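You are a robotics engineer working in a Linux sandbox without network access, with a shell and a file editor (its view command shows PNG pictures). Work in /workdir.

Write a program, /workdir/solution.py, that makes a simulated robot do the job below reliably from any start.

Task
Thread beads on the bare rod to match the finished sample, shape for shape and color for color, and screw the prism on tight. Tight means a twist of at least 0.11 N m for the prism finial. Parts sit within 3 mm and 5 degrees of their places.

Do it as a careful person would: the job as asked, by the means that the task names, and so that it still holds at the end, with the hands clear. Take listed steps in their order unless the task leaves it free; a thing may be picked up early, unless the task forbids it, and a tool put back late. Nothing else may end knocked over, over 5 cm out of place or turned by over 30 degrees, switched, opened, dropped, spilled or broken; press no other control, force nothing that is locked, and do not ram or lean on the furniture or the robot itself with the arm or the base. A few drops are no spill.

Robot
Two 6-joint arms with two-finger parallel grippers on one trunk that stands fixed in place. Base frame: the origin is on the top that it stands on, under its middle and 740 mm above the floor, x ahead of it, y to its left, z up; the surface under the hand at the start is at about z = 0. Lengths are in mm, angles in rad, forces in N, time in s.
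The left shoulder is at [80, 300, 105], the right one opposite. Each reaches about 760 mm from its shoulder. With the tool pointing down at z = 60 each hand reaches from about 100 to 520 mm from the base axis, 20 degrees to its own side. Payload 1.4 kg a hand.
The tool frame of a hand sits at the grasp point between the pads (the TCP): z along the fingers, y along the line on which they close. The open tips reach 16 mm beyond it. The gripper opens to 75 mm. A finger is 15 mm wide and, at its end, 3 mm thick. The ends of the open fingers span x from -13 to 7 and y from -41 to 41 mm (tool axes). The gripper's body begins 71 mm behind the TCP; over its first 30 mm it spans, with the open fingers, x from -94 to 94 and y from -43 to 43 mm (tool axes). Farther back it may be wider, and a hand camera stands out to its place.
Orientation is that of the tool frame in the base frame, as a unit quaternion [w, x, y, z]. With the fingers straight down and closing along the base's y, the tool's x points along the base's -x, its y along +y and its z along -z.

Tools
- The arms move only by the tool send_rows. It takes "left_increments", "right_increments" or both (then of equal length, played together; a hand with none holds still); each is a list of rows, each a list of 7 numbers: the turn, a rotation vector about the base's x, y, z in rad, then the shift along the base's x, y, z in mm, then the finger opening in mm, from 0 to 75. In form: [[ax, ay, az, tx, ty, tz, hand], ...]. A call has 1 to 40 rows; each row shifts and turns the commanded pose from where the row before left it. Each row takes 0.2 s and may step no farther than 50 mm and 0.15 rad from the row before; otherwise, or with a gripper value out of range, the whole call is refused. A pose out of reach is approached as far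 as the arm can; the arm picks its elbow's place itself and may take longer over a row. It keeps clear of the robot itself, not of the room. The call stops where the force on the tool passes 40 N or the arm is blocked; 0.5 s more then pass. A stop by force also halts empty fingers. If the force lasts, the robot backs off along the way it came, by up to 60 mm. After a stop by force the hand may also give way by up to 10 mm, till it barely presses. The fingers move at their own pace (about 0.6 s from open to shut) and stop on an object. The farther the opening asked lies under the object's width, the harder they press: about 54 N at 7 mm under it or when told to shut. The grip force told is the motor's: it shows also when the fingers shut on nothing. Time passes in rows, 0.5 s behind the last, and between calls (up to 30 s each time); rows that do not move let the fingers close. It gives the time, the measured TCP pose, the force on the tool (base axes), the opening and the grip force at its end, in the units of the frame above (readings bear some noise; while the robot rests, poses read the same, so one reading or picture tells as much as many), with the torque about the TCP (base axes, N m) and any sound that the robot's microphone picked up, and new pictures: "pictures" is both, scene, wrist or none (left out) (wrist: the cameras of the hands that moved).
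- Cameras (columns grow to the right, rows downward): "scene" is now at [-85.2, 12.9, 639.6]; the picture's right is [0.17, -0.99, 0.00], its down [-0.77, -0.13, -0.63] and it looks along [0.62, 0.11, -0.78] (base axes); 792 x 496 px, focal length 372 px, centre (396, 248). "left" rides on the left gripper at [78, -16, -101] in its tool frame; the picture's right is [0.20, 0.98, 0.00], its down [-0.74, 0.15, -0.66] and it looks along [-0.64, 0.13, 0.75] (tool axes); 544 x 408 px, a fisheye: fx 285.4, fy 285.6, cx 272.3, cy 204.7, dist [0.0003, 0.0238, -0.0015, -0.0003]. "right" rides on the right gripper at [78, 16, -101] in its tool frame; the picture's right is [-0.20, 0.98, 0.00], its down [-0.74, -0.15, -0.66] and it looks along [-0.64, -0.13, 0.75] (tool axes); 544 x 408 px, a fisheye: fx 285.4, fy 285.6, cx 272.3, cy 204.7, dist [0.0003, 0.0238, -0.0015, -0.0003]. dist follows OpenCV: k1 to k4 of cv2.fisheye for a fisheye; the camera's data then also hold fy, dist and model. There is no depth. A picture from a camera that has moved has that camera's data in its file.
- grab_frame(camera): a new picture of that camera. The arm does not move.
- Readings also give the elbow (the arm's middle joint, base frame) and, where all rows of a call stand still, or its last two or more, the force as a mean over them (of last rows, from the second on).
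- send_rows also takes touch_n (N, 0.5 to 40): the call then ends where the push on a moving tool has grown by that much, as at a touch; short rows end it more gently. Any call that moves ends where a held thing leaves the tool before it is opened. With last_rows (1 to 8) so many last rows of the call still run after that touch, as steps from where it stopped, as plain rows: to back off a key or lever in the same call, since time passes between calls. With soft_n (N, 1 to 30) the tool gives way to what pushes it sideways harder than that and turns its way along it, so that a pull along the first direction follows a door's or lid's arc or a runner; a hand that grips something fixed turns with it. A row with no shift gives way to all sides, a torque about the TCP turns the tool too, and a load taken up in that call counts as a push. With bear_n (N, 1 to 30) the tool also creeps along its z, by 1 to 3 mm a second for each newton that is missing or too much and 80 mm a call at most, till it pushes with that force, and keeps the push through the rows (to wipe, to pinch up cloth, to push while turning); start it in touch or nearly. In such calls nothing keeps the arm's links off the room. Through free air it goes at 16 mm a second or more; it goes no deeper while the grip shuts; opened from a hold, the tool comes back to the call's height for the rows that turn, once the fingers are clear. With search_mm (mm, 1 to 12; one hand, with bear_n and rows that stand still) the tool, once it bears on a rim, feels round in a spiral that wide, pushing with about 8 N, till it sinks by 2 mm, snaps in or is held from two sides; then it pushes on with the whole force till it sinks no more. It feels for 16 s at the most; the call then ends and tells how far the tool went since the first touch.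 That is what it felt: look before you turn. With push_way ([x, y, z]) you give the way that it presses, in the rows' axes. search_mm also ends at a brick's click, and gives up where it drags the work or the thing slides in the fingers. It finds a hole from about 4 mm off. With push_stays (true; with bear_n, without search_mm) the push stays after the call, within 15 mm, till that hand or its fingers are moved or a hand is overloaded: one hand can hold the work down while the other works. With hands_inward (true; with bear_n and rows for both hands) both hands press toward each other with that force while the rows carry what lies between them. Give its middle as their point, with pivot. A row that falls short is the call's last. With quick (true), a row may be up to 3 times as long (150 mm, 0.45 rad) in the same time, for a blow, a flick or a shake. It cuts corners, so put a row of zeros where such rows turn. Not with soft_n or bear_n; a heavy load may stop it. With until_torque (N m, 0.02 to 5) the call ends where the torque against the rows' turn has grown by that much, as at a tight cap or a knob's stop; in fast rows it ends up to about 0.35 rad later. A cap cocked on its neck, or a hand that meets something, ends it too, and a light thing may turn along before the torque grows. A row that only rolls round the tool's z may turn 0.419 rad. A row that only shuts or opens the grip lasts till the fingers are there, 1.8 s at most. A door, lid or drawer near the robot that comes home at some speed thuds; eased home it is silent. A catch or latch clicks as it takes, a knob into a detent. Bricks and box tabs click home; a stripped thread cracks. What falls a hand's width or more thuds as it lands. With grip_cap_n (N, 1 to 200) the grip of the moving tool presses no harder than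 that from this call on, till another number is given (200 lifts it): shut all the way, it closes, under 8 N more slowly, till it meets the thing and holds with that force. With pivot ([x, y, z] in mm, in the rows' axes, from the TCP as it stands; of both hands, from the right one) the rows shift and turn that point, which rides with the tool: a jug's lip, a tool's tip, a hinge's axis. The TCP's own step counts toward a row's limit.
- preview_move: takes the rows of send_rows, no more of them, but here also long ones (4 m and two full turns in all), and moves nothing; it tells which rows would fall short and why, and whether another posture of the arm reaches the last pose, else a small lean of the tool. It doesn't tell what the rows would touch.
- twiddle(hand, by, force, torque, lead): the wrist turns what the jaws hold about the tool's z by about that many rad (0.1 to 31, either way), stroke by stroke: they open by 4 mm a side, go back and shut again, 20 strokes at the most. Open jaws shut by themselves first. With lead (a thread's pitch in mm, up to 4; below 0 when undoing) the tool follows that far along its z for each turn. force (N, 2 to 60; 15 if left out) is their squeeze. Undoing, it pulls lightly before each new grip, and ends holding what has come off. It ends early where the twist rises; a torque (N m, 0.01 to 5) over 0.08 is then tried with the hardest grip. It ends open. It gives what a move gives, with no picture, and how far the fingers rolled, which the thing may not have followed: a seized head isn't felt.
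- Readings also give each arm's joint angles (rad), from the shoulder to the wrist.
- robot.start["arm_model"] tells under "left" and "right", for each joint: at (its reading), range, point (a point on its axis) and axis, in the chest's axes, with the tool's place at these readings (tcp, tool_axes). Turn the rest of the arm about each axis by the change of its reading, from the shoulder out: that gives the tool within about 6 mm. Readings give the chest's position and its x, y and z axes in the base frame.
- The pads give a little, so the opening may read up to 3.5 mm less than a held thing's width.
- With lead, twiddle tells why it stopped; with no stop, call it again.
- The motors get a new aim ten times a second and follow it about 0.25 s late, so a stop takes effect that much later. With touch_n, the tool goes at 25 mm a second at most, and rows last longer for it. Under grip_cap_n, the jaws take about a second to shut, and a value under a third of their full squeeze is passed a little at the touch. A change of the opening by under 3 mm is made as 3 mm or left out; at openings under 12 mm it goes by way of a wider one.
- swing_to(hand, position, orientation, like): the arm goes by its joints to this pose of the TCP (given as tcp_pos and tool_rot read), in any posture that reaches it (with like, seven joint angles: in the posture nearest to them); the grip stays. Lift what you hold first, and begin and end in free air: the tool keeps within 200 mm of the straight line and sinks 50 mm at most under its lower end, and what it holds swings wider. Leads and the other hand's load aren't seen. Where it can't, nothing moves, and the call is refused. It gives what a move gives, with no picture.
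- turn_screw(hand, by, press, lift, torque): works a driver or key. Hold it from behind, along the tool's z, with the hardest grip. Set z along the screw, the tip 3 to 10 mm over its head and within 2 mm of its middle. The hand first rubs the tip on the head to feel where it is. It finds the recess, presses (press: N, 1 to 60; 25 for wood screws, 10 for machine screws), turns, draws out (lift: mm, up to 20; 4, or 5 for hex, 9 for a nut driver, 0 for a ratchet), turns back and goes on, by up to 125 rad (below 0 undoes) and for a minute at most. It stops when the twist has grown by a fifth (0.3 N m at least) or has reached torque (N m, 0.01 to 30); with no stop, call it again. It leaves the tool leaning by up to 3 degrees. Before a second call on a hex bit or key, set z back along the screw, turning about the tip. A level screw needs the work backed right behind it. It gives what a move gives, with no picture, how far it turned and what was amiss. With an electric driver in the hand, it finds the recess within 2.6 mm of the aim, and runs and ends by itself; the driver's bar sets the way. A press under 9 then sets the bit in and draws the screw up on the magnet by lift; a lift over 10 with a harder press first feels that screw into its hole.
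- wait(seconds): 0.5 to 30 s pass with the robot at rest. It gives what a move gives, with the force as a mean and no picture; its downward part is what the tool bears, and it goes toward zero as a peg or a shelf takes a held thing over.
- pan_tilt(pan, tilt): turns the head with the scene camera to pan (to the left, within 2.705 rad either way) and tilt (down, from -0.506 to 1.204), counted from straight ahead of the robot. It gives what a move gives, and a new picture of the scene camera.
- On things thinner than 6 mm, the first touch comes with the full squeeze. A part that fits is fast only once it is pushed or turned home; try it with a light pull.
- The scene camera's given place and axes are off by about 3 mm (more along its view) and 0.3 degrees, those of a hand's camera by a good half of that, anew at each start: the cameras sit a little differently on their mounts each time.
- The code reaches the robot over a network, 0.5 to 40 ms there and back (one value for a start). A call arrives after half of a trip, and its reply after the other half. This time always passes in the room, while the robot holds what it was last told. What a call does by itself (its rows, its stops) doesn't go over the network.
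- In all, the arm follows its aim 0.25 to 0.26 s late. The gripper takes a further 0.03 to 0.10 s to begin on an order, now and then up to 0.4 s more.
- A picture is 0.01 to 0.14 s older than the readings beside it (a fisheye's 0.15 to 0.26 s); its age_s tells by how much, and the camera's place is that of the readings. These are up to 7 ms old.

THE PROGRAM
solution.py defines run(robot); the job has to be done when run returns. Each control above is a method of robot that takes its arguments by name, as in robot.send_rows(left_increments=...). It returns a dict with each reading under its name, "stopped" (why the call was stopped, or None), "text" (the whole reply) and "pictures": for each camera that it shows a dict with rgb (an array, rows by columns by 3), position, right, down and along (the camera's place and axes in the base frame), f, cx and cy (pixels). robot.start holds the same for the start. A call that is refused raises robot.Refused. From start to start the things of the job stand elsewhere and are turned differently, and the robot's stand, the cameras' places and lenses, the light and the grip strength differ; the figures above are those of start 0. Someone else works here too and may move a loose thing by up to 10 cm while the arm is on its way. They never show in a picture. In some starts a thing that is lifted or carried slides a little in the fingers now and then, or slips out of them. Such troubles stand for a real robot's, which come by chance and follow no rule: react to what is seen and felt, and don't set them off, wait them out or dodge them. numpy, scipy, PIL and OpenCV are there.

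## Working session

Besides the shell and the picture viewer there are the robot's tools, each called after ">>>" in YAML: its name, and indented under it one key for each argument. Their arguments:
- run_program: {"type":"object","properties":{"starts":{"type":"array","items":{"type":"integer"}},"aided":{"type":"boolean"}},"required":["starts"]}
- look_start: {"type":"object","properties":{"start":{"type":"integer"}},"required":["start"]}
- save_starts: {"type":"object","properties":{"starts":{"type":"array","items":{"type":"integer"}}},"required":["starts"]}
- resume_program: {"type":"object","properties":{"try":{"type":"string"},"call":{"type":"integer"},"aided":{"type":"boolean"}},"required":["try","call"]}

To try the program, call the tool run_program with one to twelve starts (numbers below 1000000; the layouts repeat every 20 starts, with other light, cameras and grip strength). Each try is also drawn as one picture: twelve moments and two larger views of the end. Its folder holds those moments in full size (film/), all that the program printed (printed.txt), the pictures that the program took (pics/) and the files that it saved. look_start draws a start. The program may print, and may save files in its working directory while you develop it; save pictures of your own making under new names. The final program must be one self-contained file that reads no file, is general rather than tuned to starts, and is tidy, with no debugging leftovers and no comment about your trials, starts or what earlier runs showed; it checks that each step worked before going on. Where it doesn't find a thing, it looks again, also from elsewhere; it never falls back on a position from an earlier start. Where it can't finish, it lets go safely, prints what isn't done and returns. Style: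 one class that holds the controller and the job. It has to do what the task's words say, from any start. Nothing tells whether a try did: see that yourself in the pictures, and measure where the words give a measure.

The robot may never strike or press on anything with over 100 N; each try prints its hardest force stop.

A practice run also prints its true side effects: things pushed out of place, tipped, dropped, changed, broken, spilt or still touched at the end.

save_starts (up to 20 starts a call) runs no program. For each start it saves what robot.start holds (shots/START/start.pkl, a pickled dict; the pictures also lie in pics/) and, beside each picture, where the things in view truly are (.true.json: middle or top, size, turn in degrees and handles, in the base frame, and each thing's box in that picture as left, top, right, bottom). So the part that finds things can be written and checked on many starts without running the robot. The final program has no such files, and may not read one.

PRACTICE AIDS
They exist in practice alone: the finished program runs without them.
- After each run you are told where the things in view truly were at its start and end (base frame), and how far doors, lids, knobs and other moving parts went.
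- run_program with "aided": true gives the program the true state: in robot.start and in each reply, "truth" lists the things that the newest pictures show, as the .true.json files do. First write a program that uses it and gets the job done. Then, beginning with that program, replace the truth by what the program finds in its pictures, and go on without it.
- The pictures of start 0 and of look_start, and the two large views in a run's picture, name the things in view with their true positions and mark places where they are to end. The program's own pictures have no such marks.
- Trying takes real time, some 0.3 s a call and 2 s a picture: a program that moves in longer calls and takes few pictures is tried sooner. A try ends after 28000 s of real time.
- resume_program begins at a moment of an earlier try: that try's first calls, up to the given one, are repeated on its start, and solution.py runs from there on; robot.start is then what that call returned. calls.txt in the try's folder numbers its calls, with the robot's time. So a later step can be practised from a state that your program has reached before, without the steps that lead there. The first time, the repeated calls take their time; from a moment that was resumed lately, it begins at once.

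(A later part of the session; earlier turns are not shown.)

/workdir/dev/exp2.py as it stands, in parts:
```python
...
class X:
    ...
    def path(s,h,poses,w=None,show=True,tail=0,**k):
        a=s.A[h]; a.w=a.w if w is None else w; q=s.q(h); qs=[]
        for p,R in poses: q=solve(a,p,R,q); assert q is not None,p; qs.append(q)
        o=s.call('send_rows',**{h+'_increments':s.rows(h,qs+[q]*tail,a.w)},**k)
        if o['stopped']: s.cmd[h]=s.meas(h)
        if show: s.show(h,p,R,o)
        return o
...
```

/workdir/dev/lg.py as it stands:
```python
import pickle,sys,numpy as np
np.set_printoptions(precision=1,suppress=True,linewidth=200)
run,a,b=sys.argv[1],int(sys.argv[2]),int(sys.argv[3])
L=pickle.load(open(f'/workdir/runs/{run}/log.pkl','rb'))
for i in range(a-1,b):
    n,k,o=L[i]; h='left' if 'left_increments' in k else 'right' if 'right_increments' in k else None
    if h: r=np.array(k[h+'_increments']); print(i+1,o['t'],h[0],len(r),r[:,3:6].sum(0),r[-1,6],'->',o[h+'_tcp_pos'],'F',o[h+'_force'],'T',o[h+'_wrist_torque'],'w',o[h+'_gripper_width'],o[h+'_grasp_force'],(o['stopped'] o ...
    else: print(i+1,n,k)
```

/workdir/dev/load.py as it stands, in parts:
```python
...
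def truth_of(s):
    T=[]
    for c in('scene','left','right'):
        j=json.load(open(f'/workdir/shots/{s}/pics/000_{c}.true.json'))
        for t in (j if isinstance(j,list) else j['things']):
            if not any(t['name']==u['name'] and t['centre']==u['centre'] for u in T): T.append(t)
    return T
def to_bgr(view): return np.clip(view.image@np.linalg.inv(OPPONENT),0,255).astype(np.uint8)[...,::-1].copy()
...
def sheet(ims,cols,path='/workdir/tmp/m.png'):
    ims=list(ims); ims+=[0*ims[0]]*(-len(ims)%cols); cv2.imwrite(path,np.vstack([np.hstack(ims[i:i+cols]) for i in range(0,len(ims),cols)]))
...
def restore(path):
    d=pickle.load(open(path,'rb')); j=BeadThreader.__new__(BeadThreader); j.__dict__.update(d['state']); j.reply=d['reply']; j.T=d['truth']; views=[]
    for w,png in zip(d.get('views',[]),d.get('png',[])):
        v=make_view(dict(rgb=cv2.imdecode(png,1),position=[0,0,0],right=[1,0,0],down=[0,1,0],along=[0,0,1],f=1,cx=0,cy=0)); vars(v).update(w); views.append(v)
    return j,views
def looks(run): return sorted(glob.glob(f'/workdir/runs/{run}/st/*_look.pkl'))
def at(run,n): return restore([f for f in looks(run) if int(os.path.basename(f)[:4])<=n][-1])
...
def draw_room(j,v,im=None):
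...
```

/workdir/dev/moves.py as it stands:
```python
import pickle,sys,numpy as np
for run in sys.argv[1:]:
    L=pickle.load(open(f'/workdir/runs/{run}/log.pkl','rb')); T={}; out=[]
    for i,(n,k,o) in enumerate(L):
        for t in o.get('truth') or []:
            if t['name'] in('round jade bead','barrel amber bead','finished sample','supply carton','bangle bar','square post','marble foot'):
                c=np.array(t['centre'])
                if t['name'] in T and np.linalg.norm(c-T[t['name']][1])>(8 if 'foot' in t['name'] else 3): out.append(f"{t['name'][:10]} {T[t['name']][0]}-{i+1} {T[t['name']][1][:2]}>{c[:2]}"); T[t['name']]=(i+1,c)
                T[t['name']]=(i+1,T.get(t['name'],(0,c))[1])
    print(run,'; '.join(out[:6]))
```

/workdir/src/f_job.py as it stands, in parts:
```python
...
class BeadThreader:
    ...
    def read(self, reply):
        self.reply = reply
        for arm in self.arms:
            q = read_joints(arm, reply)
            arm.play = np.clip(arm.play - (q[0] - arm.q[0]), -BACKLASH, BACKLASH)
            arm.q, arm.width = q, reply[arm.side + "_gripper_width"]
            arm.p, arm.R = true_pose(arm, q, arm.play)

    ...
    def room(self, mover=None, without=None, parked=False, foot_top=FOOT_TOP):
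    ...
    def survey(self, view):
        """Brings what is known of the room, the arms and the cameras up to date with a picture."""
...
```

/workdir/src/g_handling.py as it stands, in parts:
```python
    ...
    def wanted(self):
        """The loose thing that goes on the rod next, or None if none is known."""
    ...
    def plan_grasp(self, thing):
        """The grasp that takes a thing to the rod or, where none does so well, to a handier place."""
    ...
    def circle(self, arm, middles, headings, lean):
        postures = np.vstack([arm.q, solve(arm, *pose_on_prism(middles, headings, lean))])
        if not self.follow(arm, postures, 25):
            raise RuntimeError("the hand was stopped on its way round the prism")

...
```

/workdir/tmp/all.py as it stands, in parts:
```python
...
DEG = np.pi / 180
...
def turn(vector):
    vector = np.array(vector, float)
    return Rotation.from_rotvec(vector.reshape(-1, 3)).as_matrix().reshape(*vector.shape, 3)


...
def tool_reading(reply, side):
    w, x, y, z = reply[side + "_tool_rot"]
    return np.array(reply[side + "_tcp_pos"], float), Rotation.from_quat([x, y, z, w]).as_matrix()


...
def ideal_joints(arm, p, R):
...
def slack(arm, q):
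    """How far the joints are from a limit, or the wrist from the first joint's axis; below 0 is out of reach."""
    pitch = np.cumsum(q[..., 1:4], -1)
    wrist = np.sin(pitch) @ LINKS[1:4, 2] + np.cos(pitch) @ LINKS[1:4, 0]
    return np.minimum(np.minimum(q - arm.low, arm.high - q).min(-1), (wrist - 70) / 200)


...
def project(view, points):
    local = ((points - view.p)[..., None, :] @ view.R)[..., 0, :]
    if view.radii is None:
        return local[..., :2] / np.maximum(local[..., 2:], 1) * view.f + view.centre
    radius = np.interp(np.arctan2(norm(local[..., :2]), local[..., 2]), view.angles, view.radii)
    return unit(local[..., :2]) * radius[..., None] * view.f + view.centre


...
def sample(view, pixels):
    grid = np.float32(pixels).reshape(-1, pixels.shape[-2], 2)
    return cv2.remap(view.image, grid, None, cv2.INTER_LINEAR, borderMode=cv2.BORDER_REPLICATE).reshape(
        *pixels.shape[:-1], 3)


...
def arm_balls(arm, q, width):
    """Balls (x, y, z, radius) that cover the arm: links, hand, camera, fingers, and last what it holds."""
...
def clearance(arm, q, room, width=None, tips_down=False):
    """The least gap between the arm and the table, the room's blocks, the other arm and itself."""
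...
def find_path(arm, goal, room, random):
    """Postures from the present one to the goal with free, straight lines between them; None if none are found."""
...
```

View /workdir/runs/022_start25/film.png

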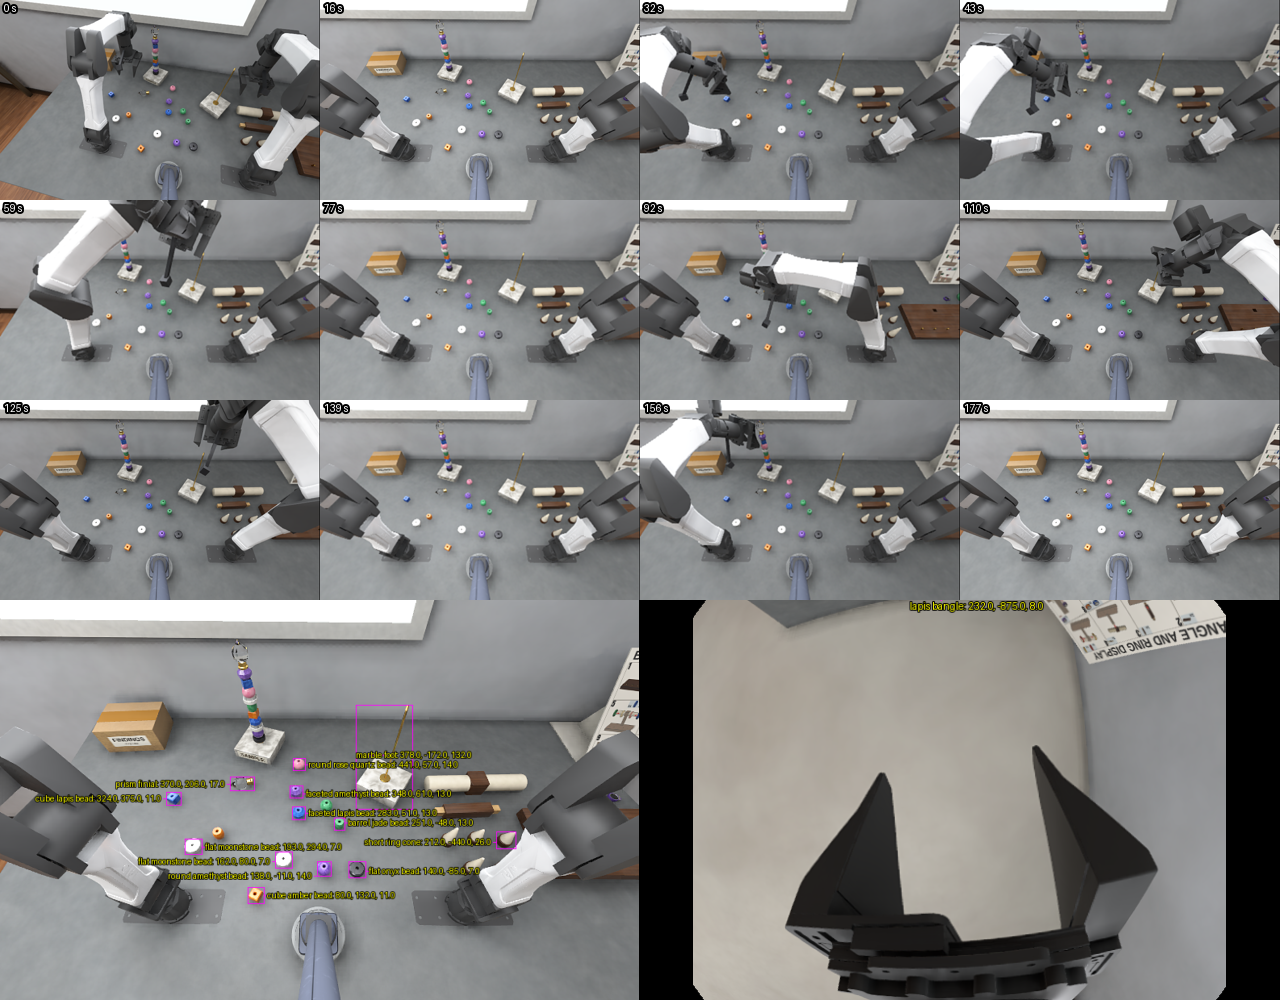

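```bash
cd /workdir && cat > dev/path.py <<'E'
exec(open('/workdir/dev/load.py').read())
def poses(run,a0,a1):
    L=pickle.load(open(f'/workdir/runs/{run}/log.pkl','rb'))
    f=[f for f in sorted(glob.glob(f'/workdir/runs/{run}/st/*.pkl')) if int(os.path.basename(f)[:4])<a0][-1]; n0=int(os.path.basename(f)[:4])
    j,_=restore(f); C={a.side:a.command for a in j.arms}
    for i in range(n0,min(a1,len(L))):
        n,k,o=L[i]
        for a in j.arms:
            p,R=C[a.side]
            for r,row in enumerate(k.get(a.side+'_increments',[])):
                p,R=p+row[3:6],turn(row[:3])@R
                if i+1>=a0: yield j,i+1,r+1,a,p,R,o
            if a.side+'_increments' in k and (o['stopped'] or 'out of reach' in o['text']): p,R=tool_reading(o,a.side)
            C[a.side]=p,R
if __name__=='__main__' and len(sys.argv)>3:
    for j,n,r,a,p,R,o in poses(sys.argv[1],int(sys.argv[2]),int(sys.argv[3])):
        q=ideal_joints(a,p,R); b=arm_balls(a,q,75)
        print(n,r,a.side,p.round(),q,'gap',clearance(a,q,j.room(a,parked=True)).round(),'xmax',(b[:,0]+b[:,3]).max().round(),o[a.side+'_tcp_pos'] if r==1 else '')
E
python3 dev/path.py 022_start25 80 82; python3 - <<'E'
import pickle
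L=pickle.load(open('/workdir/runs/022_start25/log.pkl','rb'))
for i in (78,79,80,83): print(L[i][2]['text'],'\n')
E
```

```text
80 1 right [ 172. -661.  366.] [-1.27 -0.19  1.41  0.79  0.    0.  ] gap 116.0 xmax 224.0 [614.0, -181.9, 241.4]
80 2 right [ 192. -661.  364.] [-1.22 -0.18  1.41  0.76 -0.    0.  ] gap 115.0 xmax 242.0 
80 3 right [ 221. -661.  361.] [-1.15 -0.16  1.41  0.73 -0.01  0.  ] gap 114.0 xmax 269.0 
80 4 right [ 261. -656.  356.] [-1.06 -0.13  1.42  0.69 -0.01  0.  ] gap 113.0 xmax 304.0 
80 5 right [ 299. -646.  352.] [-0.97 -0.1   1.42  0.65 -0.02 -0.  ] gap 111.0 xmax 339.0 
80 6 right [ 337. -633.  347.] [-0.89 -0.07  1.42  0.61 -0.03 -0.  ] gap 110.0 xmax 372.0 
80 7 right [ 373. -616.  342.] [-0.8  -0.04  1.43  0.57 -0.04 -0.  ] gap 108.0 xmax 404.0 
80 8 right [ 407. -596.  336.] [-0.72 -0.01  1.43  0.53 -0.04 -0.  ] gap 106.0 xmax 437.0 
80 9 right [ 439. -573.  331.] [-0.64  0.01  1.43  0.49 -0.05 -0.01] gap 104.0 xmax 467.0 
80 10 right [ 469. -547.  325.] [-0.56  0.04  1.44  0.46 -0.06 -0.01] gap 102.0 xmax 495.0 
80 11 right [ 496. -518.  320.] [-0.48  0.06  1.44  0.42 -0.06 -0.01] gap 100.0 xmax 520.0 
80 12 right [ 520. -487.  314.] [-0.41  0.09  1.44  0.39 -0.07 -0.01] gap 98.0 xmax 542.0 
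80 13 right [ 542. -454.  308.] [-0.33  0.11  1.45  0.35 -0.07 -0.01] gap 96.0 xmax 561.0 
80 14 right [ 561. -419.  302.] [-0.26  0.14  1.45  0.32 -0.08 -0.01] gap 95.0 xmax 578.0 
80 15 right [ 576. -383.  296.] [-0.19  0.16  1.45  0.28 -0.09 -0.01] gap 93.0 xmax 591.0 
80 16 right [ 589. -345.  289.] [-0.11  0.19  1.46  0.25 -0.09 -0.01] gap 91.0 xmax 601.0 
80 17 right [ 599. -307.  283.] [-0.04  0.21  1.46  0.22 -0.1  -0.01] gap 90.0 xmax 612.0 
80 18 right [ 606. -268.  277.] [ 0.03  0.23  1.46  0.18 -0.1  -0.01] gap 88.0 xmax 622.0 
80 19 right [ 609. -229.  270.] [ 0.1   0.26  1.47  0.15 -0.11 -0.02] gap 85.0 xmax 629.0 
80 20 right [ 610. -189.  264.] [ 0.17  0.28  1.47  0.12 -0.12 -0.02] gap 68.0 xmax 632.0 
80 21 right [ 607. -150.  257.] [ 0.23  0.3   1.47  0.09 -0.12 -0.02] gap 54.0 xmax 632.0 
80 22 right [ 601. -111.  250.] [ 0.3   0.32  1.47  0.06 -0.13 -0.02] gap 45.0 xmax 630.0 
80 23 right [593. -73. 244.] [ 0.37  0.34  1.48  0.02 -0.13 -0.02] gap 39.0 xmax 624.0 
80 24 right [582. -35. 237.] [ 0.43  0.37  1.48 -0.01 -0.14 -0.02] gap 35.0 xmax 615.0 
80 25 right [568.   2. 230.] [ 0.5   0.39  1.48 -0.04 -0.14 -0.02] gap 38.0 xmax 603.0 
80 26 right [562.  20. 196.] [ 0.53  0.44  1.49 -0.04 -0.14 -0.02] gap 35.0 xmax 598.0 
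80 27 right [555.  37. 160.] [ 0.56  0.5   1.5  -0.03 -0.13 -0.01] gap 31.0 xmax 592.0 
80 28 right [545.  51. 125.] [ 0.59  0.55  1.5  -0.03 -0.12 -0.01] gap 33.0 xmax 582.0 
80 29 right [528.  76. 104.] [ 0.64  0.59  1.51 -0.04 -0.12 -0.  ] gap 39.0 xmax 568.0 
80 30 right [512. 100.  95.] [ 0.69  0.61  1.51 -0.07 -0.12 -0.  ] gap 24.0 xmax 554.0 
80 31 right [500. 115.  90.] [ 0.72  0.62  1.51 -0.08 -0.12 -0.  ] gap 24.0 xmax 544.0 
80 32 right [494. 122.  87.] [ 0.74  0.63  1.51 -0.09 -0.12 -0.  ] gap 26.0 xmax 539.0 
81 1 right [ 614. -192.  244.] [ 0.27  0.31  1.49  0.08  0.24 -0.08] gap 43.0 xmax 627.0 [162.4, -678.5, 388.0]
81 2 right [ 614. -210.  247.] [ 0.24  0.3   1.49  0.1   0.24 -0.08] gap 49.0 xmax 626.0 
81 3 right [ 614. -238.  252.] [ 0.18  0.29  1.48  0.12  0.23 -0.08] gap 59.0 xmax 625.0 
81 4 right [ 610. -276.  260.] [ 0.12  0.26  1.48  0.15  0.22 -0.07] gap 77.0 xmax 623.0 
81 5 right [ 604. -313.  267.] [ 0.05  0.24  1.48  0.19  0.21 -0.07] gap 88.0 xmax 619.0 
81 6 right [ 595. -349.  274.] [-0.02  0.22  1.47  0.22  0.2  -0.06] gap 89.0 xmax 612.0 
81 7 right [ 583. -384.  281.] [-0.1   0.19  1.47  0.25  0.19 -0.06] gap 91.0 xmax 602.0 
81 8 right [ 568. -419.  287.] [-0.17  0.17  1.46  0.28  0.18 -0.06] gap 92.0 xmax 589.0 
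81 9 right [ 551. -452.  294.] [-0.24  0.15  1.46  0.32  0.16 -0.05] gap 94.0 xmax 574.0 
81 10 right [ 531. -484.  301.] [-0.32  0.12  1.46  0.35  0.15 -0.05] gap 96.0 xmax 555.0 
81 11 right [ 508. -514.  308.] [-0.39  0.1   1.45  0.39  0.14 -0.05] gap 98.0 xmax 534.0 
81 12 right [ 483. -542.  314.] [-0.47  0.07  1.45  0.42  0.13 -0.04] gap 100.0 xmax 511.0 
81 13 right [ 456. -568.  320.] [-0.55  0.05  1.44  0.46  0.12 -0.04] gap 102.0 xmax 485.0 
81 14 right [ 427. -591.  327.] [-0.63  0.02  1.44  0.49  0.1  -0.03] gap 104.0 xmax 457.0 
81 15 right [ 395. -611.  333.] [-0.71 -0.01  1.43  0.53  0.09 -0.03] gap 106.0 xmax 429.0 
81 16 right [ 362. -629.  339.] [-0.8  -0.03  1.43  0.57  0.08 -0.03] gap 108.0 xmax 399.0 
81 17 right [ 327. -643.  345.] [-0.88 -0.06  1.42  0.61  0.06 -0.02] gap 110.0 xmax 368.0 
81 18 right [ 291. -654.  350.] [-0.97 -0.09  1.42  0.65  0.05 -0.02] gap 111.0 xmax 335.0 
81 19 right [ 254. -661.  356.] [-1.06 -0.12  1.41  0.69  0.04 -0.01] gap 113.0 xmax 301.0 
81 20 right [ 216. -664.  361.] [-1.15 -0.15  1.41  0.73  0.02 -0.01] gap 114.0 xmax 266.0 
81 21 right [ 188. -664.  365.] [-1.23 -0.18  1.4   0.77  0.01 -0.  ] gap 115.0 xmax 240.0 
81 22 right [ 169. -662.  367.] [-1.28 -0.19  1.4   0.79  0.   -0.  ] gap 116.0 xmax 222.0 
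81 23 right [ 160. -661.  369.] [-1.3 -0.2  1.4  0.8  0.  -0. ] gap 116.0 xmax 213.0 
82 1 right [ 161. -670.  379.] [-1.3  -0.16  1.34  0.8   0.01  0.01] gap 115.0 xmax 214.0 [161.2, -672.0, 385.2]
82 2 right [ 160. -665.  373.] [-1.3  -0.19  1.38  0.8   0.    0.  ] gap 116.0 xmax 214.0 
82 3 right [ 160. -659.  366.] [-1.3  -0.21  1.41  0.8  -0.   -0.  ] gap 116.0 xmax 213.0 
82 4 right [ 159. -656.  363.] [-1.3  -0.22  1.43  0.8  -0.   -0.01] gap 116.0 xmax 213.0 
t: 162.2
left_tcp_pos: [162.0, 661.9, 366.6]
left_tool_rot: [0.43, -0.506, 0.674, 0.324]
left_force: [1.6, 1.1, 1.5]
left_wrist_torque: [-0.03, 0.0, 0.0]
left_gripper_width: 75.0
left_grasp_force: 0.0
left_joint angles: [-1.299, -0.195, 0.0, 1.401, 0.798, 1.564, -0.005]
left_elbow: [51.9, 270.1, 364.0]
right_tcp_pos: [162.3, -659.5, 366.3]
right_tool_rot: [0.43, 0.51, 0.67, -0.325]
right_force: [0.6, -0.6, -0.1]
right_wrist_torque: [0.03, -0.02, 0.02]
right_gripper_width: 75.0
right_grasp_force: 0.1
right_joint angles: [-1.292, -0.204, 0.0, 1.41, 0.798, 1.576, 0.005]
right_elbow: [51.0, -267.9, 364.1]
left joints allow a turn about the tool's z of: [2.094, -2.094]
chest position: [-0.1, -0.1, 105.0]
chest axes: [[1.0, 0.0, 0.0], [0.0, 1.0, 0.0], [0.0, 0.0, 1.0]]
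head pan, tilt: [0.002, 0.979] 

t: 168.1
left_tcp_pos: [161.3, 662.5, 366.3]
left_tool_rot: [0.429, -0.507, 0.673, 0.324]
left_force: [0.0, 0.2, -0.8]
left_wrist_torque: [-0.01, 0.0, 0.03]
left_gripper_width: 75.0
left_grasp_force: 0.1
left_joint angles: [-1.3, -0.195, 0.0, 1.401, 0.798, 1.564, -0.005]
left_elbow: [50.8, 270.0, 364.1]
right_tcp_pos: [614.0, -181.9, 241.4]
right_tool_rot: [0.59, -0.076, 0.803, -0.038]
right_force: [0.6, -3.1, -1.3]
right_wrist_torque: [0.22, 0.04, 0.25]
right_gripper_width: 75.0
right_grasp_force: 0.0
right_joint angles: [0.286, 0.319, 0.0, 1.491, 0.075, 1.817, -0.08]
right_elbow: [159.0, -269.9, 356.0]
right joints allow a turn about the tool's z of: [2.094, -1.92]
chest position: [-0.1, 0.2, 105.0]
chest axes: [[1.0, 0.0008, 0.0], [-0.0008, 1.0, 0.0], [0.0, 0.0, 1.0]]
head pan, tilt: [0.002, 0.979]
stops so far: 1, the hardest at 47 N
stopped in row 27 (right hand): the force on the tool passed its limit at 47 N (the readings are from after the stop); the commanded pose is now the measured one 

t: 173.3
left_tcp_pos: [161.6, 662.1, 366.3]
left_tool_rot: [0.429, -0.507, 0.673, 0.324]
left_force: [0.4, -0.2, -0.1]
left_wrist_torque: [0.04, -0.04, 0.01]
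left_gripper_width: 75.0
left_grasp_force: 0.1
left_joint angles: [-1.3, -0.195, 0.0, 1.401, 0.798, 1.564, -0.005]
left_elbow: [52.0, 269.9, 364.0]
right_tcp_pos: [162.4, -678.5, 388.0]
right_tool_rot: [0.445, 0.512, 0.652, -0.339]
right_force: [1.3, 0.0, -1.5]
right_wrist_torque: [0.0, -0.01, -0.04]
right_gripper_width: 75.0
right_grasp_force: 0.0
right_joint angles: [-1.302, -0.134, 0.0, 1.297, 0.792, 1.585, 0.021]
right_elbow: [56.0, -285.1, 366.9]
right joints allow a turn about the tool's z of: [2.094, -2.094]
chest position: [-0.1, -0.1, 105.0]
chest axes: [[1.0, 0.0, 0.0], [0.0, 1.0, 0.0], [0.0, 0.0, 1.0]]
head pan, tilt: [0.002, 0.979]
stops so far: 1, the hardest at 47 N 

t: 177.3
left_tcp_pos: [161.5, 662.1, 366.3]
left_tool_rot: [0.429, -0.507, 0.673, 0.324]
left_force: [0.5, 0.5, 0.0]
left_wrist_torque: [-0.02, 0.03, -0.01]
left_gripper_width: 75.0
left_grasp_force: 0.1
left_joint angles: [-1.3, -0.195, 0.0, 1.401, 0.798, 1.564, -0.005]
left_elbow: [52.0, 269.9, 364.0]
right_tcp_pos: [162.3, -671.8, 381.8]
right_tool_rot: [0.44, 0.513, 0.657, -0.333]
right_force: [-0.1, -0.9, 1.9]
right_wrist_torque: [0.02, -0.01, 0.03]
right_gripper_width: 75.0
right_grasp_force: 0.1
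right_joint angles: [-1.3, -0.157, 0.0, 1.33, 0.798, 1.581, 0.019]
right_elbow: [54.1, -279.8, 365.8]
right joints allow a turn about the tool's z of: [2.094, -2.094]
chest position: [-0.1, -0.1, 105.0]
chest axes: [[1.0, 0.0, 0.0], [0.0, 1.0, 0.0], [0.0, 0.0, 1.0]]
head pan, tilt: [0.002, 0.979]
stops so far: 1, the hardest at 47 N 
```

```bash
cd /workdir && cat > tmp/wall.py <<'E'
exec(open('dev/load.py').read())
ims=[]
for run in sorted(glob.glob('runs/02[02]_*')+glob.glob('runs/01[89]_*')):
    run=os.path.basename(run); s=int(run.split('start')[1])%20
    cone=[t['centre'][0] for t in truth_of(s) if 'square post' in t['name']]
    j,(v,)=restore(looks(run)[0])
    x,y=np.meshgrid(np.arange(450,850,2.),np.arange(-600,600,4.),indexing='ij'); G=np.stack([x,y,0*x],-1); L=sample(v,project(v,G))[...,0]
    g=np.median(np.log(L[6:]/L[:-6]),1); i=np.argsort(-np.abs(g))[0]
    print(run,cone,'min',x[np.argmin(g)+3,0],g.min().round(3),'max',x[np.argmax(g)+3,0],g.max().round(3),'sd',np.median(np.abs(g)).round(4))
    ims.append(np.clip(L[::-1,::-1]/np.median(L)*200-80,0,255).astype(np.uint8))
sheet(ims[:16],4)
E
python3 tmp/wall.py
```

```text
018_start22 [392.0] min 716.0 -0.07 max 744.0 0.244 sd 0.0117
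018_start27 [342.0] min 670.0 -0.092 max 696.0 0.261 sd 0.0142
018_start29 [342.0] min 670.0 -0.069 max 702.0 0.198 sd 0.0121
018_start38 [392.0] min 728.0 -0.065 max 756.0 0.209 sd 0.0136
019_start24 [] min 734.0 -0.092 max 752.0 0.292 sd 0.0113
019_start26 [392.0] min 730.0 -0.076 max 750.0 0.23 sd 0.0124
019_start28 [392.0] min 714.0 -0.094 max 738.0 0.245 sd 0.0102
019_start35 [392.0] min 724.0 -0.084 max 750.0 0.199 sd 0.015
020_start0 [342.0] min 676.0 -0.1 max 696.0 0.264 sd 0.0109
020_start13 [392.0] min 720.0 -0.096 max 742.0 0.275 sd 0.012
020_start2 [392.0] min 722.0 -0.088 max 746.0 0.264 sd 0.013
020_start3 [] min 728.0 -0.065 max 758.0 0.213 sd 0.0083
020_start4 [] min 732.0 -0.094 max 748.0 0.269 sd 0.0102
020_start6 [392.0] min 726.0 -0.084 max 754.0 0.297 sd 0.0172
020_start7 [342.0] min 678.0 -0.081 max 702.0 0.222 sd 0.0125
020_start8 [392.0] min 728.0 -0.069 max 758.0 0.198 sd 0.012
022_start21 [342.0] min 664.0 -0.097 max 686.0 0.293 sd 0.0119
022_start23 [] min 718.0 -0.063 max 750.0 0.186 sd 0.0096
022_start25 [292.0] min 630.0 -0.089 max 658.0 0.219 sd 0.0119
022_start30 [342.0] min 658.0 -0.069 max 694.0 0.268 sd 0.0119
022_start31 [392.0] min 716.0 -0.07 max 744.0 0.177 sd 0.0115
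022_start36 [392.0] min 724.0 -0.092 max 746.0 0.268 sd 0.0136
022_start37 [392.0] min 738.0 -0.064 max 764.0 0.196 sd 0.0143
022_start47 [342.0] min 686.0 -0.082 max 704.0 0.271 sd 0.0128
```

View /workdir/tmp/m.png

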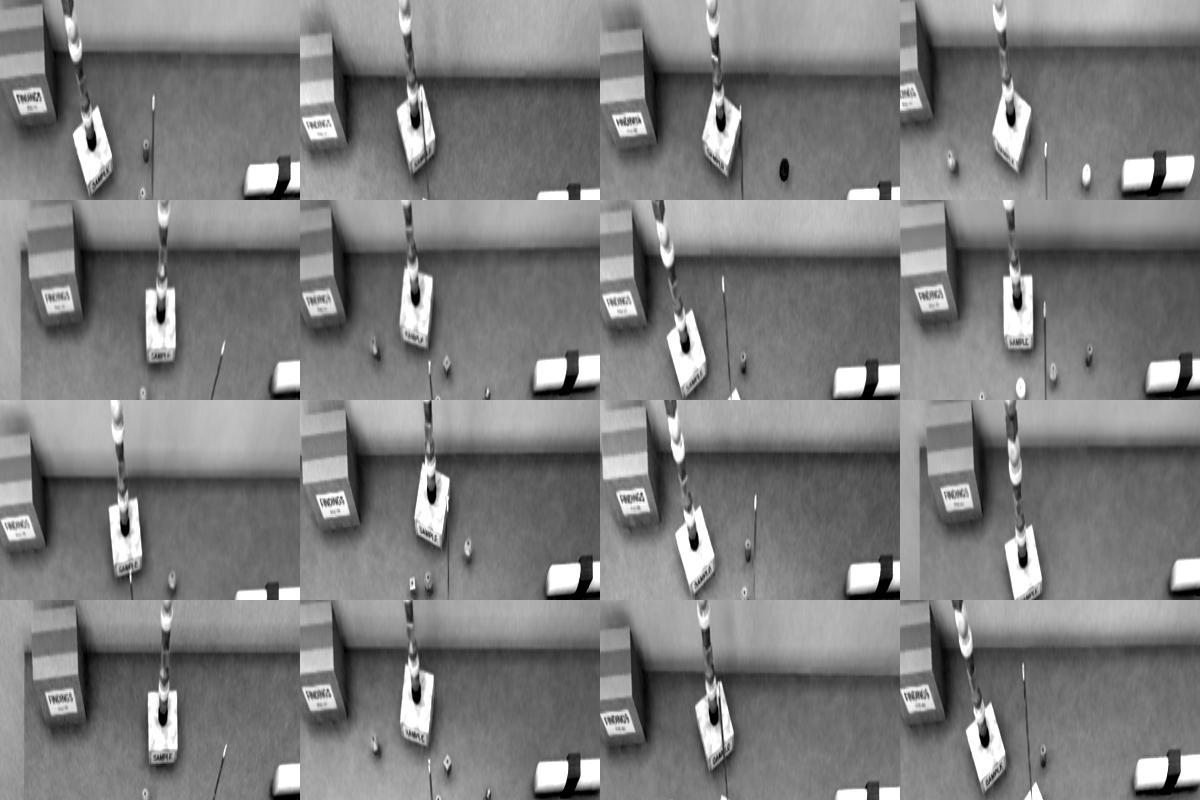

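```bash
cd /workdir && cat > tmp/wall2.py <<'E'
exec(open('dev/load.py').read())
ims=[]
for n in (69,72,66,78):
    j,(v,)=at('022_start25',n); im=to_bgr(v)
    for x,c in ((650,(0,0,255)),(620,(0,255,0)),(590,(255,0,0))):
        z=627-(x+88)*0.535
        P=np.linspace([x,-400,z],[x,500,z],60)
        for u in project(v,P): cv2.circle(im,tuple(u.round().astype(int).tolist()),1,c,-1)
    for u in project(v,np.linspace([650,-400,0],[650,500,0],60)): cv2.circle(im,tuple(u.round().astype(int).tolist()),1,(0,255,255),-1)
    ims.append(im[:408,:544] if n!=69 else im[:408,124:668])
sheet(ims,2)
E
python3 tmp/wall2.py
```

```text
(no output)
```

View /workdir/tmp/m.png

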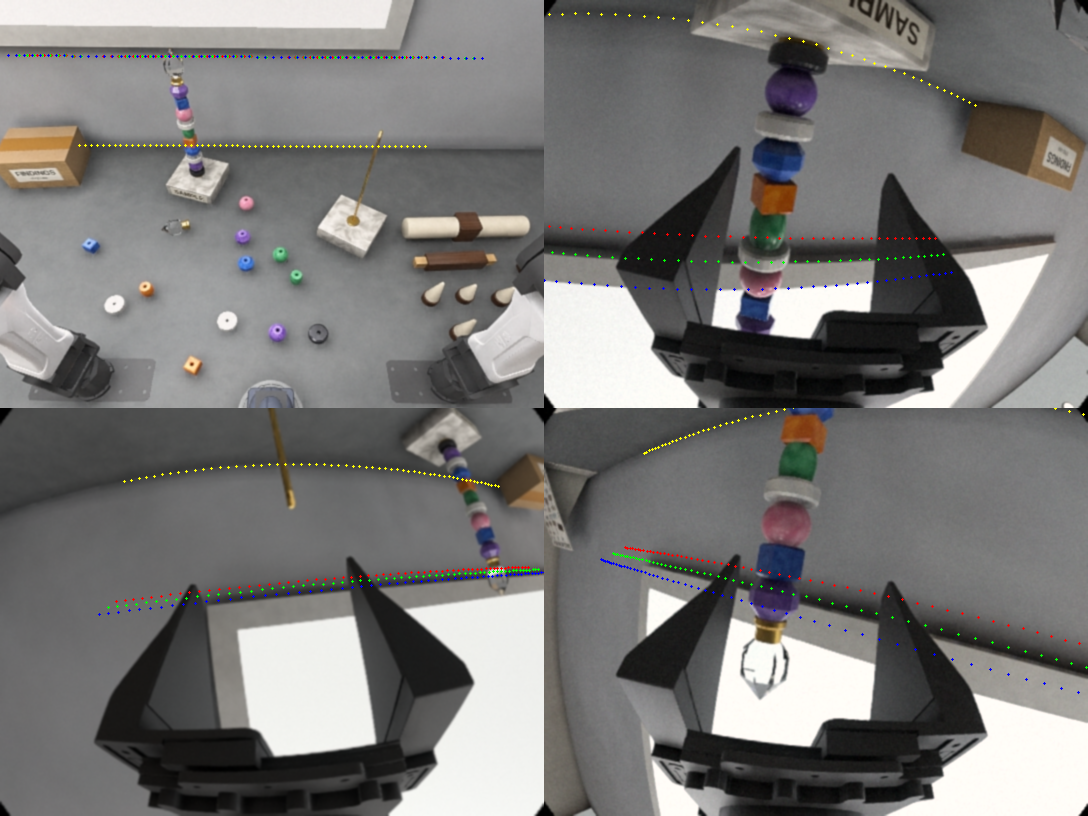

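```bash
cd /workdir && cat > tmp/t30.py <<'E'
exec(open('dev/load.py').read())
j,(v,)=at('022_start30',115); j.survey(v)
t=j.wanted(); print(t.p,t.colour,[(x.colour,x.shape,x.p.round().tolist(),x.faith) for x in j.loose])
g=j.plan_grasp(t); a=g.arm; print(a.side,g.merit,g.above,g.load.lean/DEG,g.opening,a.width)
for w in (g.opening,75): print(clearance(a,g.above,j.room(a),w),clearance(a,g.above,j.room(a,t),w), slack(a,g.above))
print(find_path(a,g.above,j.room(a),j.random))
cv2.imwrite('tmp/m.png',cv2.resize(draw_room(j,v),None,fx=1.5,fy=1.5))
E
python3 tmp/t30.py; grep "^loose" runs/022_start30/out.txt
```

```text
[ 144.29 -326.9     7.  ] black [('amber', 'barrel', [275.0, 189.0, 13.0], 2), ('amber', 'cube', [189.0, 92.0, 11.0], 2), ('green', 'round', [356.0, -68.0, 14.0], 2), ('green', 'barrel', [154.0, -63.0, 13.0], 2), ('blue', 'cube', [356.0, 143.0, 11.0], 2), ('blue', 'faceted', [205.0, 179.0, 13.0], 2), ('violet', 'round', [284.0, -109.0, 14.0], 2), ('violet', 'faceted', [207.0, -91.0, 13.0], 2), ('pink', 'round', [500.0, -30.0, 14.0], 2), ('white', 'flat', [482.0, -122.0, 7.0], 2), ('white', 'flat', [64.0, 154.0, 7.0], 2), ('brass', 'prism', [247.0, -2.0, 16.0], 2), ('amber', 'barrel', [193.0, -388.0, 12.0], 2), ('black', 'flat', [144.0, -327.0, 7.0], np.int64(2))]
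right -7.104311720886863 [-0.74 -0.3   2.35  1.35 -0.13  0.4 ] -15.000000000000002 50.03050557594654 74.9
1.1432150016336067 1.1432150016336067 0.14644903400967602
-3.03326798795635 -3.03326798795635 0.14644903400967602
None
loose [('amber', 'barrel', [275.0, 189.0], 2), ('amber', 'cube', [190.0, 93.0], 2), ('green', 'round', [356.0, -68.0], 2), ('green', 'barrel', [154.0, -62.0], 2), ('blue', 'cube', [357.0, 144.0], 2), ('blue', 'faceted', [205.0, 179.0], 2), ('violet', 'round', [284.0, -108.0], 2), ('violet', 'faceted', [207.0, -90.0], 2), ('pink', 'round', [500.0, -30.0], 2), ('white', 'flat', [481.0, -122.0], 2), ('white', 'flat', [64.0, 154.0], 2), ('black', 'flat', [157.0, -253.0], 2), ('brass', 'prism', [247.0, -1.0], 2), ('black', 'flat', [157.0, -253.0], 2), ('amber', 'round', [192.0, -384.0], 2)]
```

View /workdir/tmp/m.png

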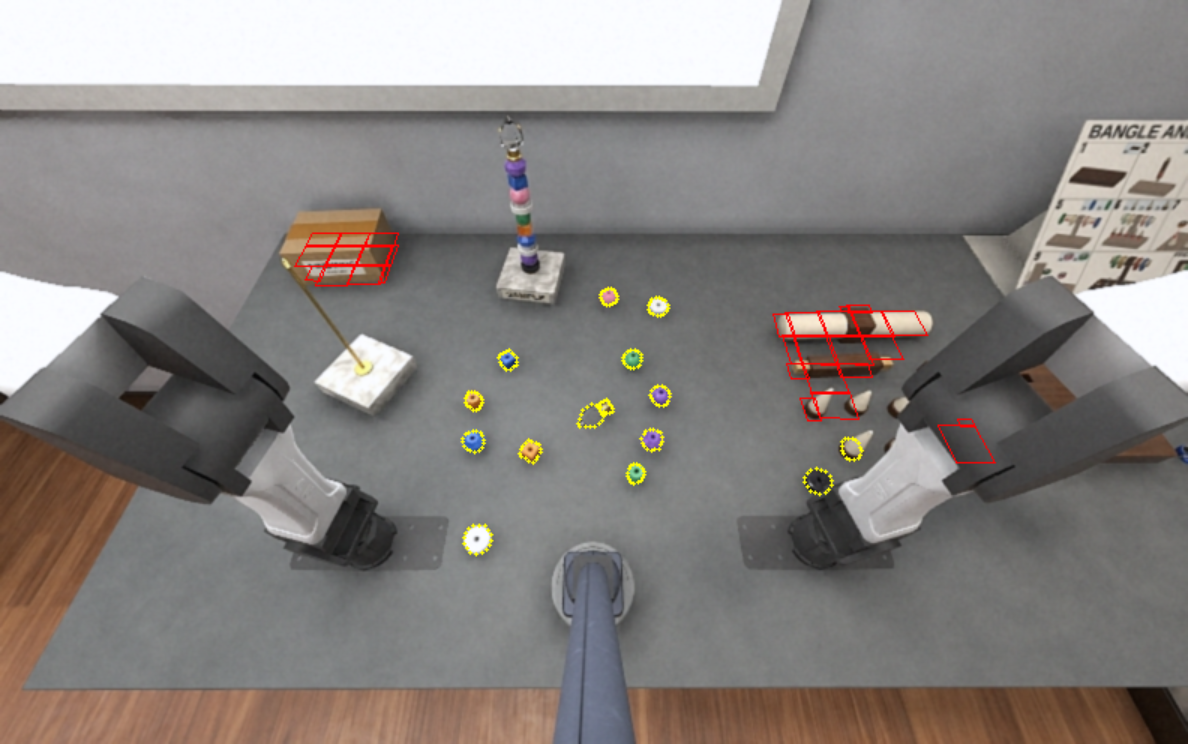

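```bash
cd /workdir && sed -n '/pattern/,/MOUNTED 1$/p' runs/022_start36/out.txt | grep -v "survey" | cut -c1-330 | head -24; echo ......; sed -n '/MOUNTED 10/,$p' runs/022_start36/out.txt | grep -v survey | cut -c1-330 | head -60
```

```text
pattern [('black', 'flat', 0.71), ('violet', 'round', 0.28), ('white', 'flat', 0.45), ('blue', 'faceted', 0.33), ('amber', 'cube', 0.42), ('green', 'barrel', 0.27), ('white', 'flat', 0.56), ('pink', 'round', 0.33), ('blue', 'cube', 0.43), ('violet', 'faceted', 0.28)]
loose [('amber', 'barrel', [323.0, 138.0], 2), ('amber', 'cube', [154.0, -29.0], 2), ('green', 'barrel', [472.0, -55.0], np.int64(1)), ('green', 'round', [404.0, -118.0], 2), ('blue', 'faceted', [469.0, 319.0], 2), ('blue', 'cube', [248.0, 248.0], 2), ('violet', 'faceted', [416.0, -6.0], np.int64(2)), ('violet', 'round', [261.0,
[95] APPROACH the flat black bead [139. 125.   7.] tilt 0 right lean 42 merit 11.2 
[97]   settle [ 0.9  0.3 -0. ]
[101]   settle [-0.3 -1.2 -2.3]
[104]   settle [0.5 0.5 0.5]
  [107] !! take: the fingers did not get hold of the flat black bead
[175] APPROACH the flat black bead [184.9  99.1   7. ] tilt 0 left lean 38 merit 12.9 
[176]   settle [-1.2 -0.2  2.3]
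[178]   settle [-0.5 -0.4 -0. ]
[179]   settle [ 0.3 -0.4  0.6]
[181] TAKEN width 33.5 35.0 [ 2.7 -0.  10.6]
[182]   settle [-0.1 -0.5  0.1]
[184]   rod [311.3 -32.7 264.1] [-0.3  1.   0.6] [array([ 0., -0., -0.])] m [0.88]
[185]   settle [-1.5  1.6  0.5]
[189]   rod [311.4 -33.7 263.7] [-0.2  0.   0.2] [array([-0.2,  0.2, -0.1]), array([-0. , -0. ,  1.2])] m [0.85, 0.79]
[189]   load [ 2.8  0.5 11. ] [-0.8  0.7  0. ] end [310.5 -31.8 273.7] m 0.58
[195]   settle [0.2 0.4 0.1]
[200] ENTER None [  0.3   0.3 -10.1] h -53
[203]   load [ 2.6  0.4 11. ] [ 0.1 -0.1  0. ] end [311.5 -33.3 253.6] m 0.76
  [205] TEXT ['heard: thud']
[209]   SHOWS True 0.81
[209] MOUNTED 1
......
[640] MOUNTED 10
[647] APPROACH the prism [  86.9 -173.9   16. ] tilt 90 right lean -22 merit 9.0 relay
  [648] TEXT ["right hand out of reach, approached as far as the arm can: row 4 (row 4: the arm would meet the robot's body; short by 6.0 mm and 0.0 rad)"]
  [649] !! take: the fingers did not get hold of the prism
[655] APPROACH the prism [  86.8 -173.8   16. ] tilt 90 right lean -38 merit 5.1 relay
  [656] TEXT ["right hand out of reach, approached as far as the arm can: row 4 (row 4: the arm would meet the robot's body; short by 7.0 mm and 0.0 rad)"]
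  [657] !! take: the fingers did not get hold of the prism
[663] APPROACH the prism [  87.  -173.9   16. ] tilt 90 right lean -7 merit 3.2 relay
  [664] TEXT ["right hand out of reach, approached as far as the arm can: row 4 (row 4: the arm would meet the robot's body; short by 6.0 mm and 0.0 rad)"]
  [665] !! take: the fingers did not get hold of the prism
[671] APPROACH the prism [  87.1 -173.8   16. ] tilt 90 right lean 7 merit 0.4 relay
  [672] TEXT ["right hand out of reach, approached as far as the arm can: row 4 (row 4: the arm would meet the robot's body; short by 8.0 mm and 0.0 rad)"]
  [673] !! take: the fingers did not get hold of the prism
[679] APPROACH the prism [  87.1 -173.7   16. ] tilt 90 right lean -30 merit -2.3 relay
  [680] TEXT ["right hand out of reach, approached as far as the arm can: row 4 (row 4: the arm would meet the robot's body; short by 7.0 mm and 0.0 rad)"]
  [681] !! take: the fingers did not get hold of the prism
[687] APPROACH the prism [  87.1 -173.7   16. ] tilt 90 right lean 15 merit -3.8 relay
  [688] TEXT ["right hand out of reach, approached as far as the arm can: row 3 (row 3: the arm would meet the robot's body; short by 6.0 mm and 0.0 rad)"]
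  [689] !! take: the fingers did not get hold of the prism
[695] APPROACH the prism [  87.1 -173.7   16. ] tilt 90 right lean -15 merit -6.8 relay
  [696] TEXT ["right hand out of reach, approached as far as the arm can: row 4 (row 4: the arm would meet the robot's body; short by 6.0 mm and 0.0 rad)"]
  [697] !! take: the fingers did not get hold of the prism
[703] APPROACH the prism [  87.1 -173.7   16. ] tilt 90 right lean -38 merit -8.9 relay
  [704] TEXT ["right hand out of reach, approached as far as the arm can: row 4 (row 4: the arm would meet the robot's body; short by 7.0 mm and 0.0 rad)"]
  [705] !! take: the fingers did not get hold of the prism
[711] APPROACH the prism [  87.1 -173.6   16. ] tilt 90 right lean 15 merit -10.7 relay
  [712] TEXT ["right hand out of reach, approached as far as the arm can: row 4 (row 4: the arm would meet the robot's body; short by 8.0 mm and 0.0 rad)"]
  [713] !! take: the fingers did not get hold of the prism
  [719] !! plan_grasp: no hand can get at the prism
[725] APPROACH the prism [  87.2 -173.6   16. ] tilt 90 right lean -45 merit -15.1 relay
  [726] TEXT ["right hand out of reach, approached as far as the arm can: row 4 (row 4: the arm would meet the robot's body; short by 7.0 mm and 0.0 rad)"]
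  [727] !! take: the fingers did not get hold of the prism
[733] APPROACH the prism [  87.3 -173.6   16. ] tilt 90 right lean 15 merit -15.9 relay
  [734] TEXT ["right hand out of reach, approached as far as the arm can: row 4 (row 4: the arm would meet the robot's body; short by 7.0 mm and 0.0 rad)"]
  [735] !! take: the fingers did not get hold of the prism
[741] APPROACH the prism [  87.3 -173.6   16. ] tilt 90 right lean 0 merit -18.4 relay
  [742] TEXT ["right hand out of reach, approached as far as the arm can: row 4 (row 4: the arm would meet the robot's body; short by 7.0 mm and 0.0 rad)"]
  [743] !! take: the fingers did not get hold of the prism
[749] APPROACH the prism [  87.3 -173.7   16. ] tilt 90 right lean -45 merit -21.5 relay
  [750] TEXT ["right hand out of reach, approached as far as the arm can: row 4 (row 4: the arm would meet the robot's body; short by 7.0 mm and 0.0 rad)"]
  [751] !! take: the fingers did not get hold of the prism
  [751] !! mount_next: the fingers did not get hold of the prism
calls 752 real 1207 cpu 229
```

```bash
cd /workdir && python3 dev/moves.py 022_start37; sed -n '/^loose/,/MOUNTED 1$/p' runs/022_start37/out.txt | cut -c1-200 | awk '{ if ($3=="survey") print $1,$4,$6,$7,$8,$9,$(NF-2); else print }' | head -90
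```

```text
022_start37 marble foo 1050-1051 [468. -30.]>[461. -26.]; marble foo 1060-1061 [461. -26.]>[454. -20.]; marble foo 1075-1076 [454. -20.]>[449. -12.]
loose [('amber', 'barrel', [329.0, 91.0], 2), ('green', 'round', [411.0, -166.0], 2), ('green', 'barrel', [247.0, 62.0], 2), ('blue', 'cube', [394.0, 136.0], 2), ('blue', 'faceted', [190.0, -62.0], 2)
[91] scene [-90. 1. 632.] n=16 14
[94] right [ 170. -113. 87.] 14
[94] APPROACH the flat black bead [ 281.  -220.7    7. ] tilt 0 right lean 47 merit 11.6 
[96]   settle [-0.  -0.2 -1.3]
[97]   settle [ 0.7 -0.5  0.2]
[99]   settle [-0.5  0.3 -0.5]
[101] TAKEN width 35.6 35.0 [ 3.1  0.  10.5]
  [102] TEXT ['stopped in row 6 (right hand): the held thing left the tool; the commanded pose is now the measured one']
  [102] !! send: the flat black bead left the fingers
[105] scene [-90. 1. 631.] n=15 13
[108] right [ 380. -215. 257.] 13
[112] left [378. 170. 251.] n=4 13
[115] left [413. 252. 252.] n=1 13
[119] left [312. 107. 238.] n=3 13
[123] right [209. 68. 202.] n=6 13
[126] right [301. -87. 229.] n=8 14
[130] left [197. -66. 216.] n=9 14
[133] left [327. 343. 253.] n=0 14
[137] right [ 332. -344. 235.] 15
[141] left [367. 197. 264.] n=3 15
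[145] right [348. 17. 188.] n=1 15
[148] right [ 415. -178. 190.] 15
[152] left [288. 58. 291.] n=6 15
[155] left [442. 293. 229.] n=0 15
[159] right [ 418. -347. 214.] 15
[163] left [100. 121. 236.] n=4 15
[167] right [ 98. 2. 213.] 15
[170] right [ 86. -121. 233.] 15
[174] left [ 29. -98. 218.] 15
[177] left [ 80. 447. 236.] 15
[181] right [ 67. -401. 228.] 15
[185] left [ 68. -47. 252.] 16
  [185] !! approach: the next piece was not found
[188] scene [-90. 1. 632.] n=17 16
  [188] !! approach: the next piece was not found
[190] scene [-90. 1. 632.] n=17 16
  [190] !! approach: the next piece was not found
[192] scene [-90. 1. 632.] n=17 16
  [192] !! approach: the next piece was not found
[194] scene [-90. 1. 632.] n=17 16
  [194] !! approach: the next piece was not found
[196] scene [-90. 1. 632.] n=17 16
  [196] !! approach: the next piece was not found
[198] scene [-90. 1. 632.] n=17 16
[201] right [ 327. -153. 294.] 16
[205] left [281. 84. 286.] n=4 16
[208] left [389. 279. 286.] n=2 16
[212] left [344. 142. 244.] n=5 16
[216] right [215. 45. 215.] n=6 16
[219] right [291. -78. 239.] n=8 17
[222] right [ 243. -250. 84.] 17
[222] APPROACH the flat black bead [ 337.6 -127.8    7. ] tilt 0 right lean 47 merit 12.1 
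[224]   settle [ 0.4 -0.6  0.1]
[225]   settle [-0.5 -0.1  0.2]
[226]   settle [-0.1  0.1  1.2]
[228] TAKEN width 35.4 35.0 [ 5.3  0.  11.6]
[229]   settle [ 0.6 -0.7  2.1]
[231]   rod [478.1 -26.4 261.9] [ 3.5  1.6 -1.6] [array([-0.2, -0.1,  0.1])] m [0.93]
[232]   settle [ 0.1 -1.   0.9]
[236]   rod [475.  -28.5 263.6] [ 0.5 -0.6  0.1] [array([-0.2, -0.1, -0.1]), array([ 0.1, -0.1,  0.7])] m [0.9, 0.88]
[236]   load [ 5.   0.3 11.6] [-0.2 -0.8  0. ] end [474.7 -28.5 274.3] m 0.75
[243]   settle [ 1.3 -0.7 -0.7]
[249] ENTER None [-0.6 -0.7 -9.2] h 33
[252]   load [ 4.8  0.1 11.7] [-0.5 -0.2  0. ] end [474.9 -29.3 254.4] m 0.67
  [254] TEXT ['heard: thud']
[258]   SHOWS True 0.93
[258] MOUNTED 1
```

```bash
cd /workdir && python3 - <<'E'
import pickle
L=pickle.load(open('runs/022_start37/log.pkl','rb')); last=None
for i,(n,k,o) in enumerate(L):
    c=[(t['centre'],t['tilt']) for t in o.get('truth') or [] if t['name']=='medium ring cone' and t['centre'][0]>255]
    if c:
        if c!=last: print(prev if last else '',i+1,n,c)
        last=c; prev=i+1
E
```

```text
 1 send_rows [([312.0, -455.0, 34.0], 0)]
413 414 send_rows [([273.0, -469.0, 27.0], 68)]
```

```bash
cd /workdir && python3 dev/lg.py 022_start37 405 416 | cut -c1-200; grep "^\[4[01][0-9]\]" runs/022_start37/out.txt | cut -c1-150; cat > tmp/t37.py <<'E'
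exec(open('dev/load.py').read())
ims=[]
for run,n in (('022_start37',105),('022_start37',411),('022_start36',111),('022_start37',126)):
    j,(v,)=at(run,n); ims.append(cv2.resize(draw_room(j,v),(792,496)))
sheet(ims,2)
E
python3 tmp/t37.py
```

```text
405 861.3 r 17 [ 146.1  192.7 -305.4] 75.0 -> [307.2, -472.1, 66.3] F [-0.8, -0.6, -0.9] T [0.02, -0.03, -0.05] w 74.9 0.1 
406 wait {'seconds': 0.5}
407 grab_frame {'camera': 'right'}
408 870.4 r 21 [-14.4  32.1   6.6] 75.0 -> [293.2, -436.5, 71.1] F [0.0, -0.5, 1.1] T [-0.04, -0.01, 0.0] w 74.9 0.0 
409 wait {'seconds': 0.5}
410 grab_frame {'camera': 'right'}
411 877.6 r 13 [ -2.8 -19.   -4.1] 75.0 -> [289.8, -455.6, 66.6] F [-0.6, 0.6, 0.4] T [-0.03, -0.02, 0.01] w 74.9 0.1 
412 wait {'seconds': 0.5}
413 grab_frame {'camera': 'right'}
414 885.0 r 14 [-64.6  -6.6   9.8] 75.0 -> [225.5, -461.2, 76.7] F [-0.3, -0.5, 0.3] T [0.01, -0.04, -0.01] w 74.9 0.1 
415 wait {'seconds': 0.5}
416 grab_frame {'camera': 'right'}
[400]   SHOWS True 0.76
[400] MOUNTED 4
[404] t=854 survey scene eye [-90.   1. 632.] n=14 res [0.5 0.4 0.3] med 0.20 loose 13 former 11
[407] t=862 survey right eye [ 188. -506.   95.] n=4 res [1.  0.5 0.2] med 0.35 loose 13 former 11
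[410] t=871 survey right eye [ 317. -317.  103.] n=0 res [] med 0.00 loose 13 former 11
[413] t=879 survey right eye [ 196. -382.   94.] n=1 res [1.] med 1.05 loose 11 former 13
[416] t=886 survey right eye [ 269. -346.  100.] n=0 res [] med 0.00 loose 10 former 14
[419] t=892 survey right eye [ 347. -313.   99.] n=0 res [] med 0.00 loose 10 former 14
```

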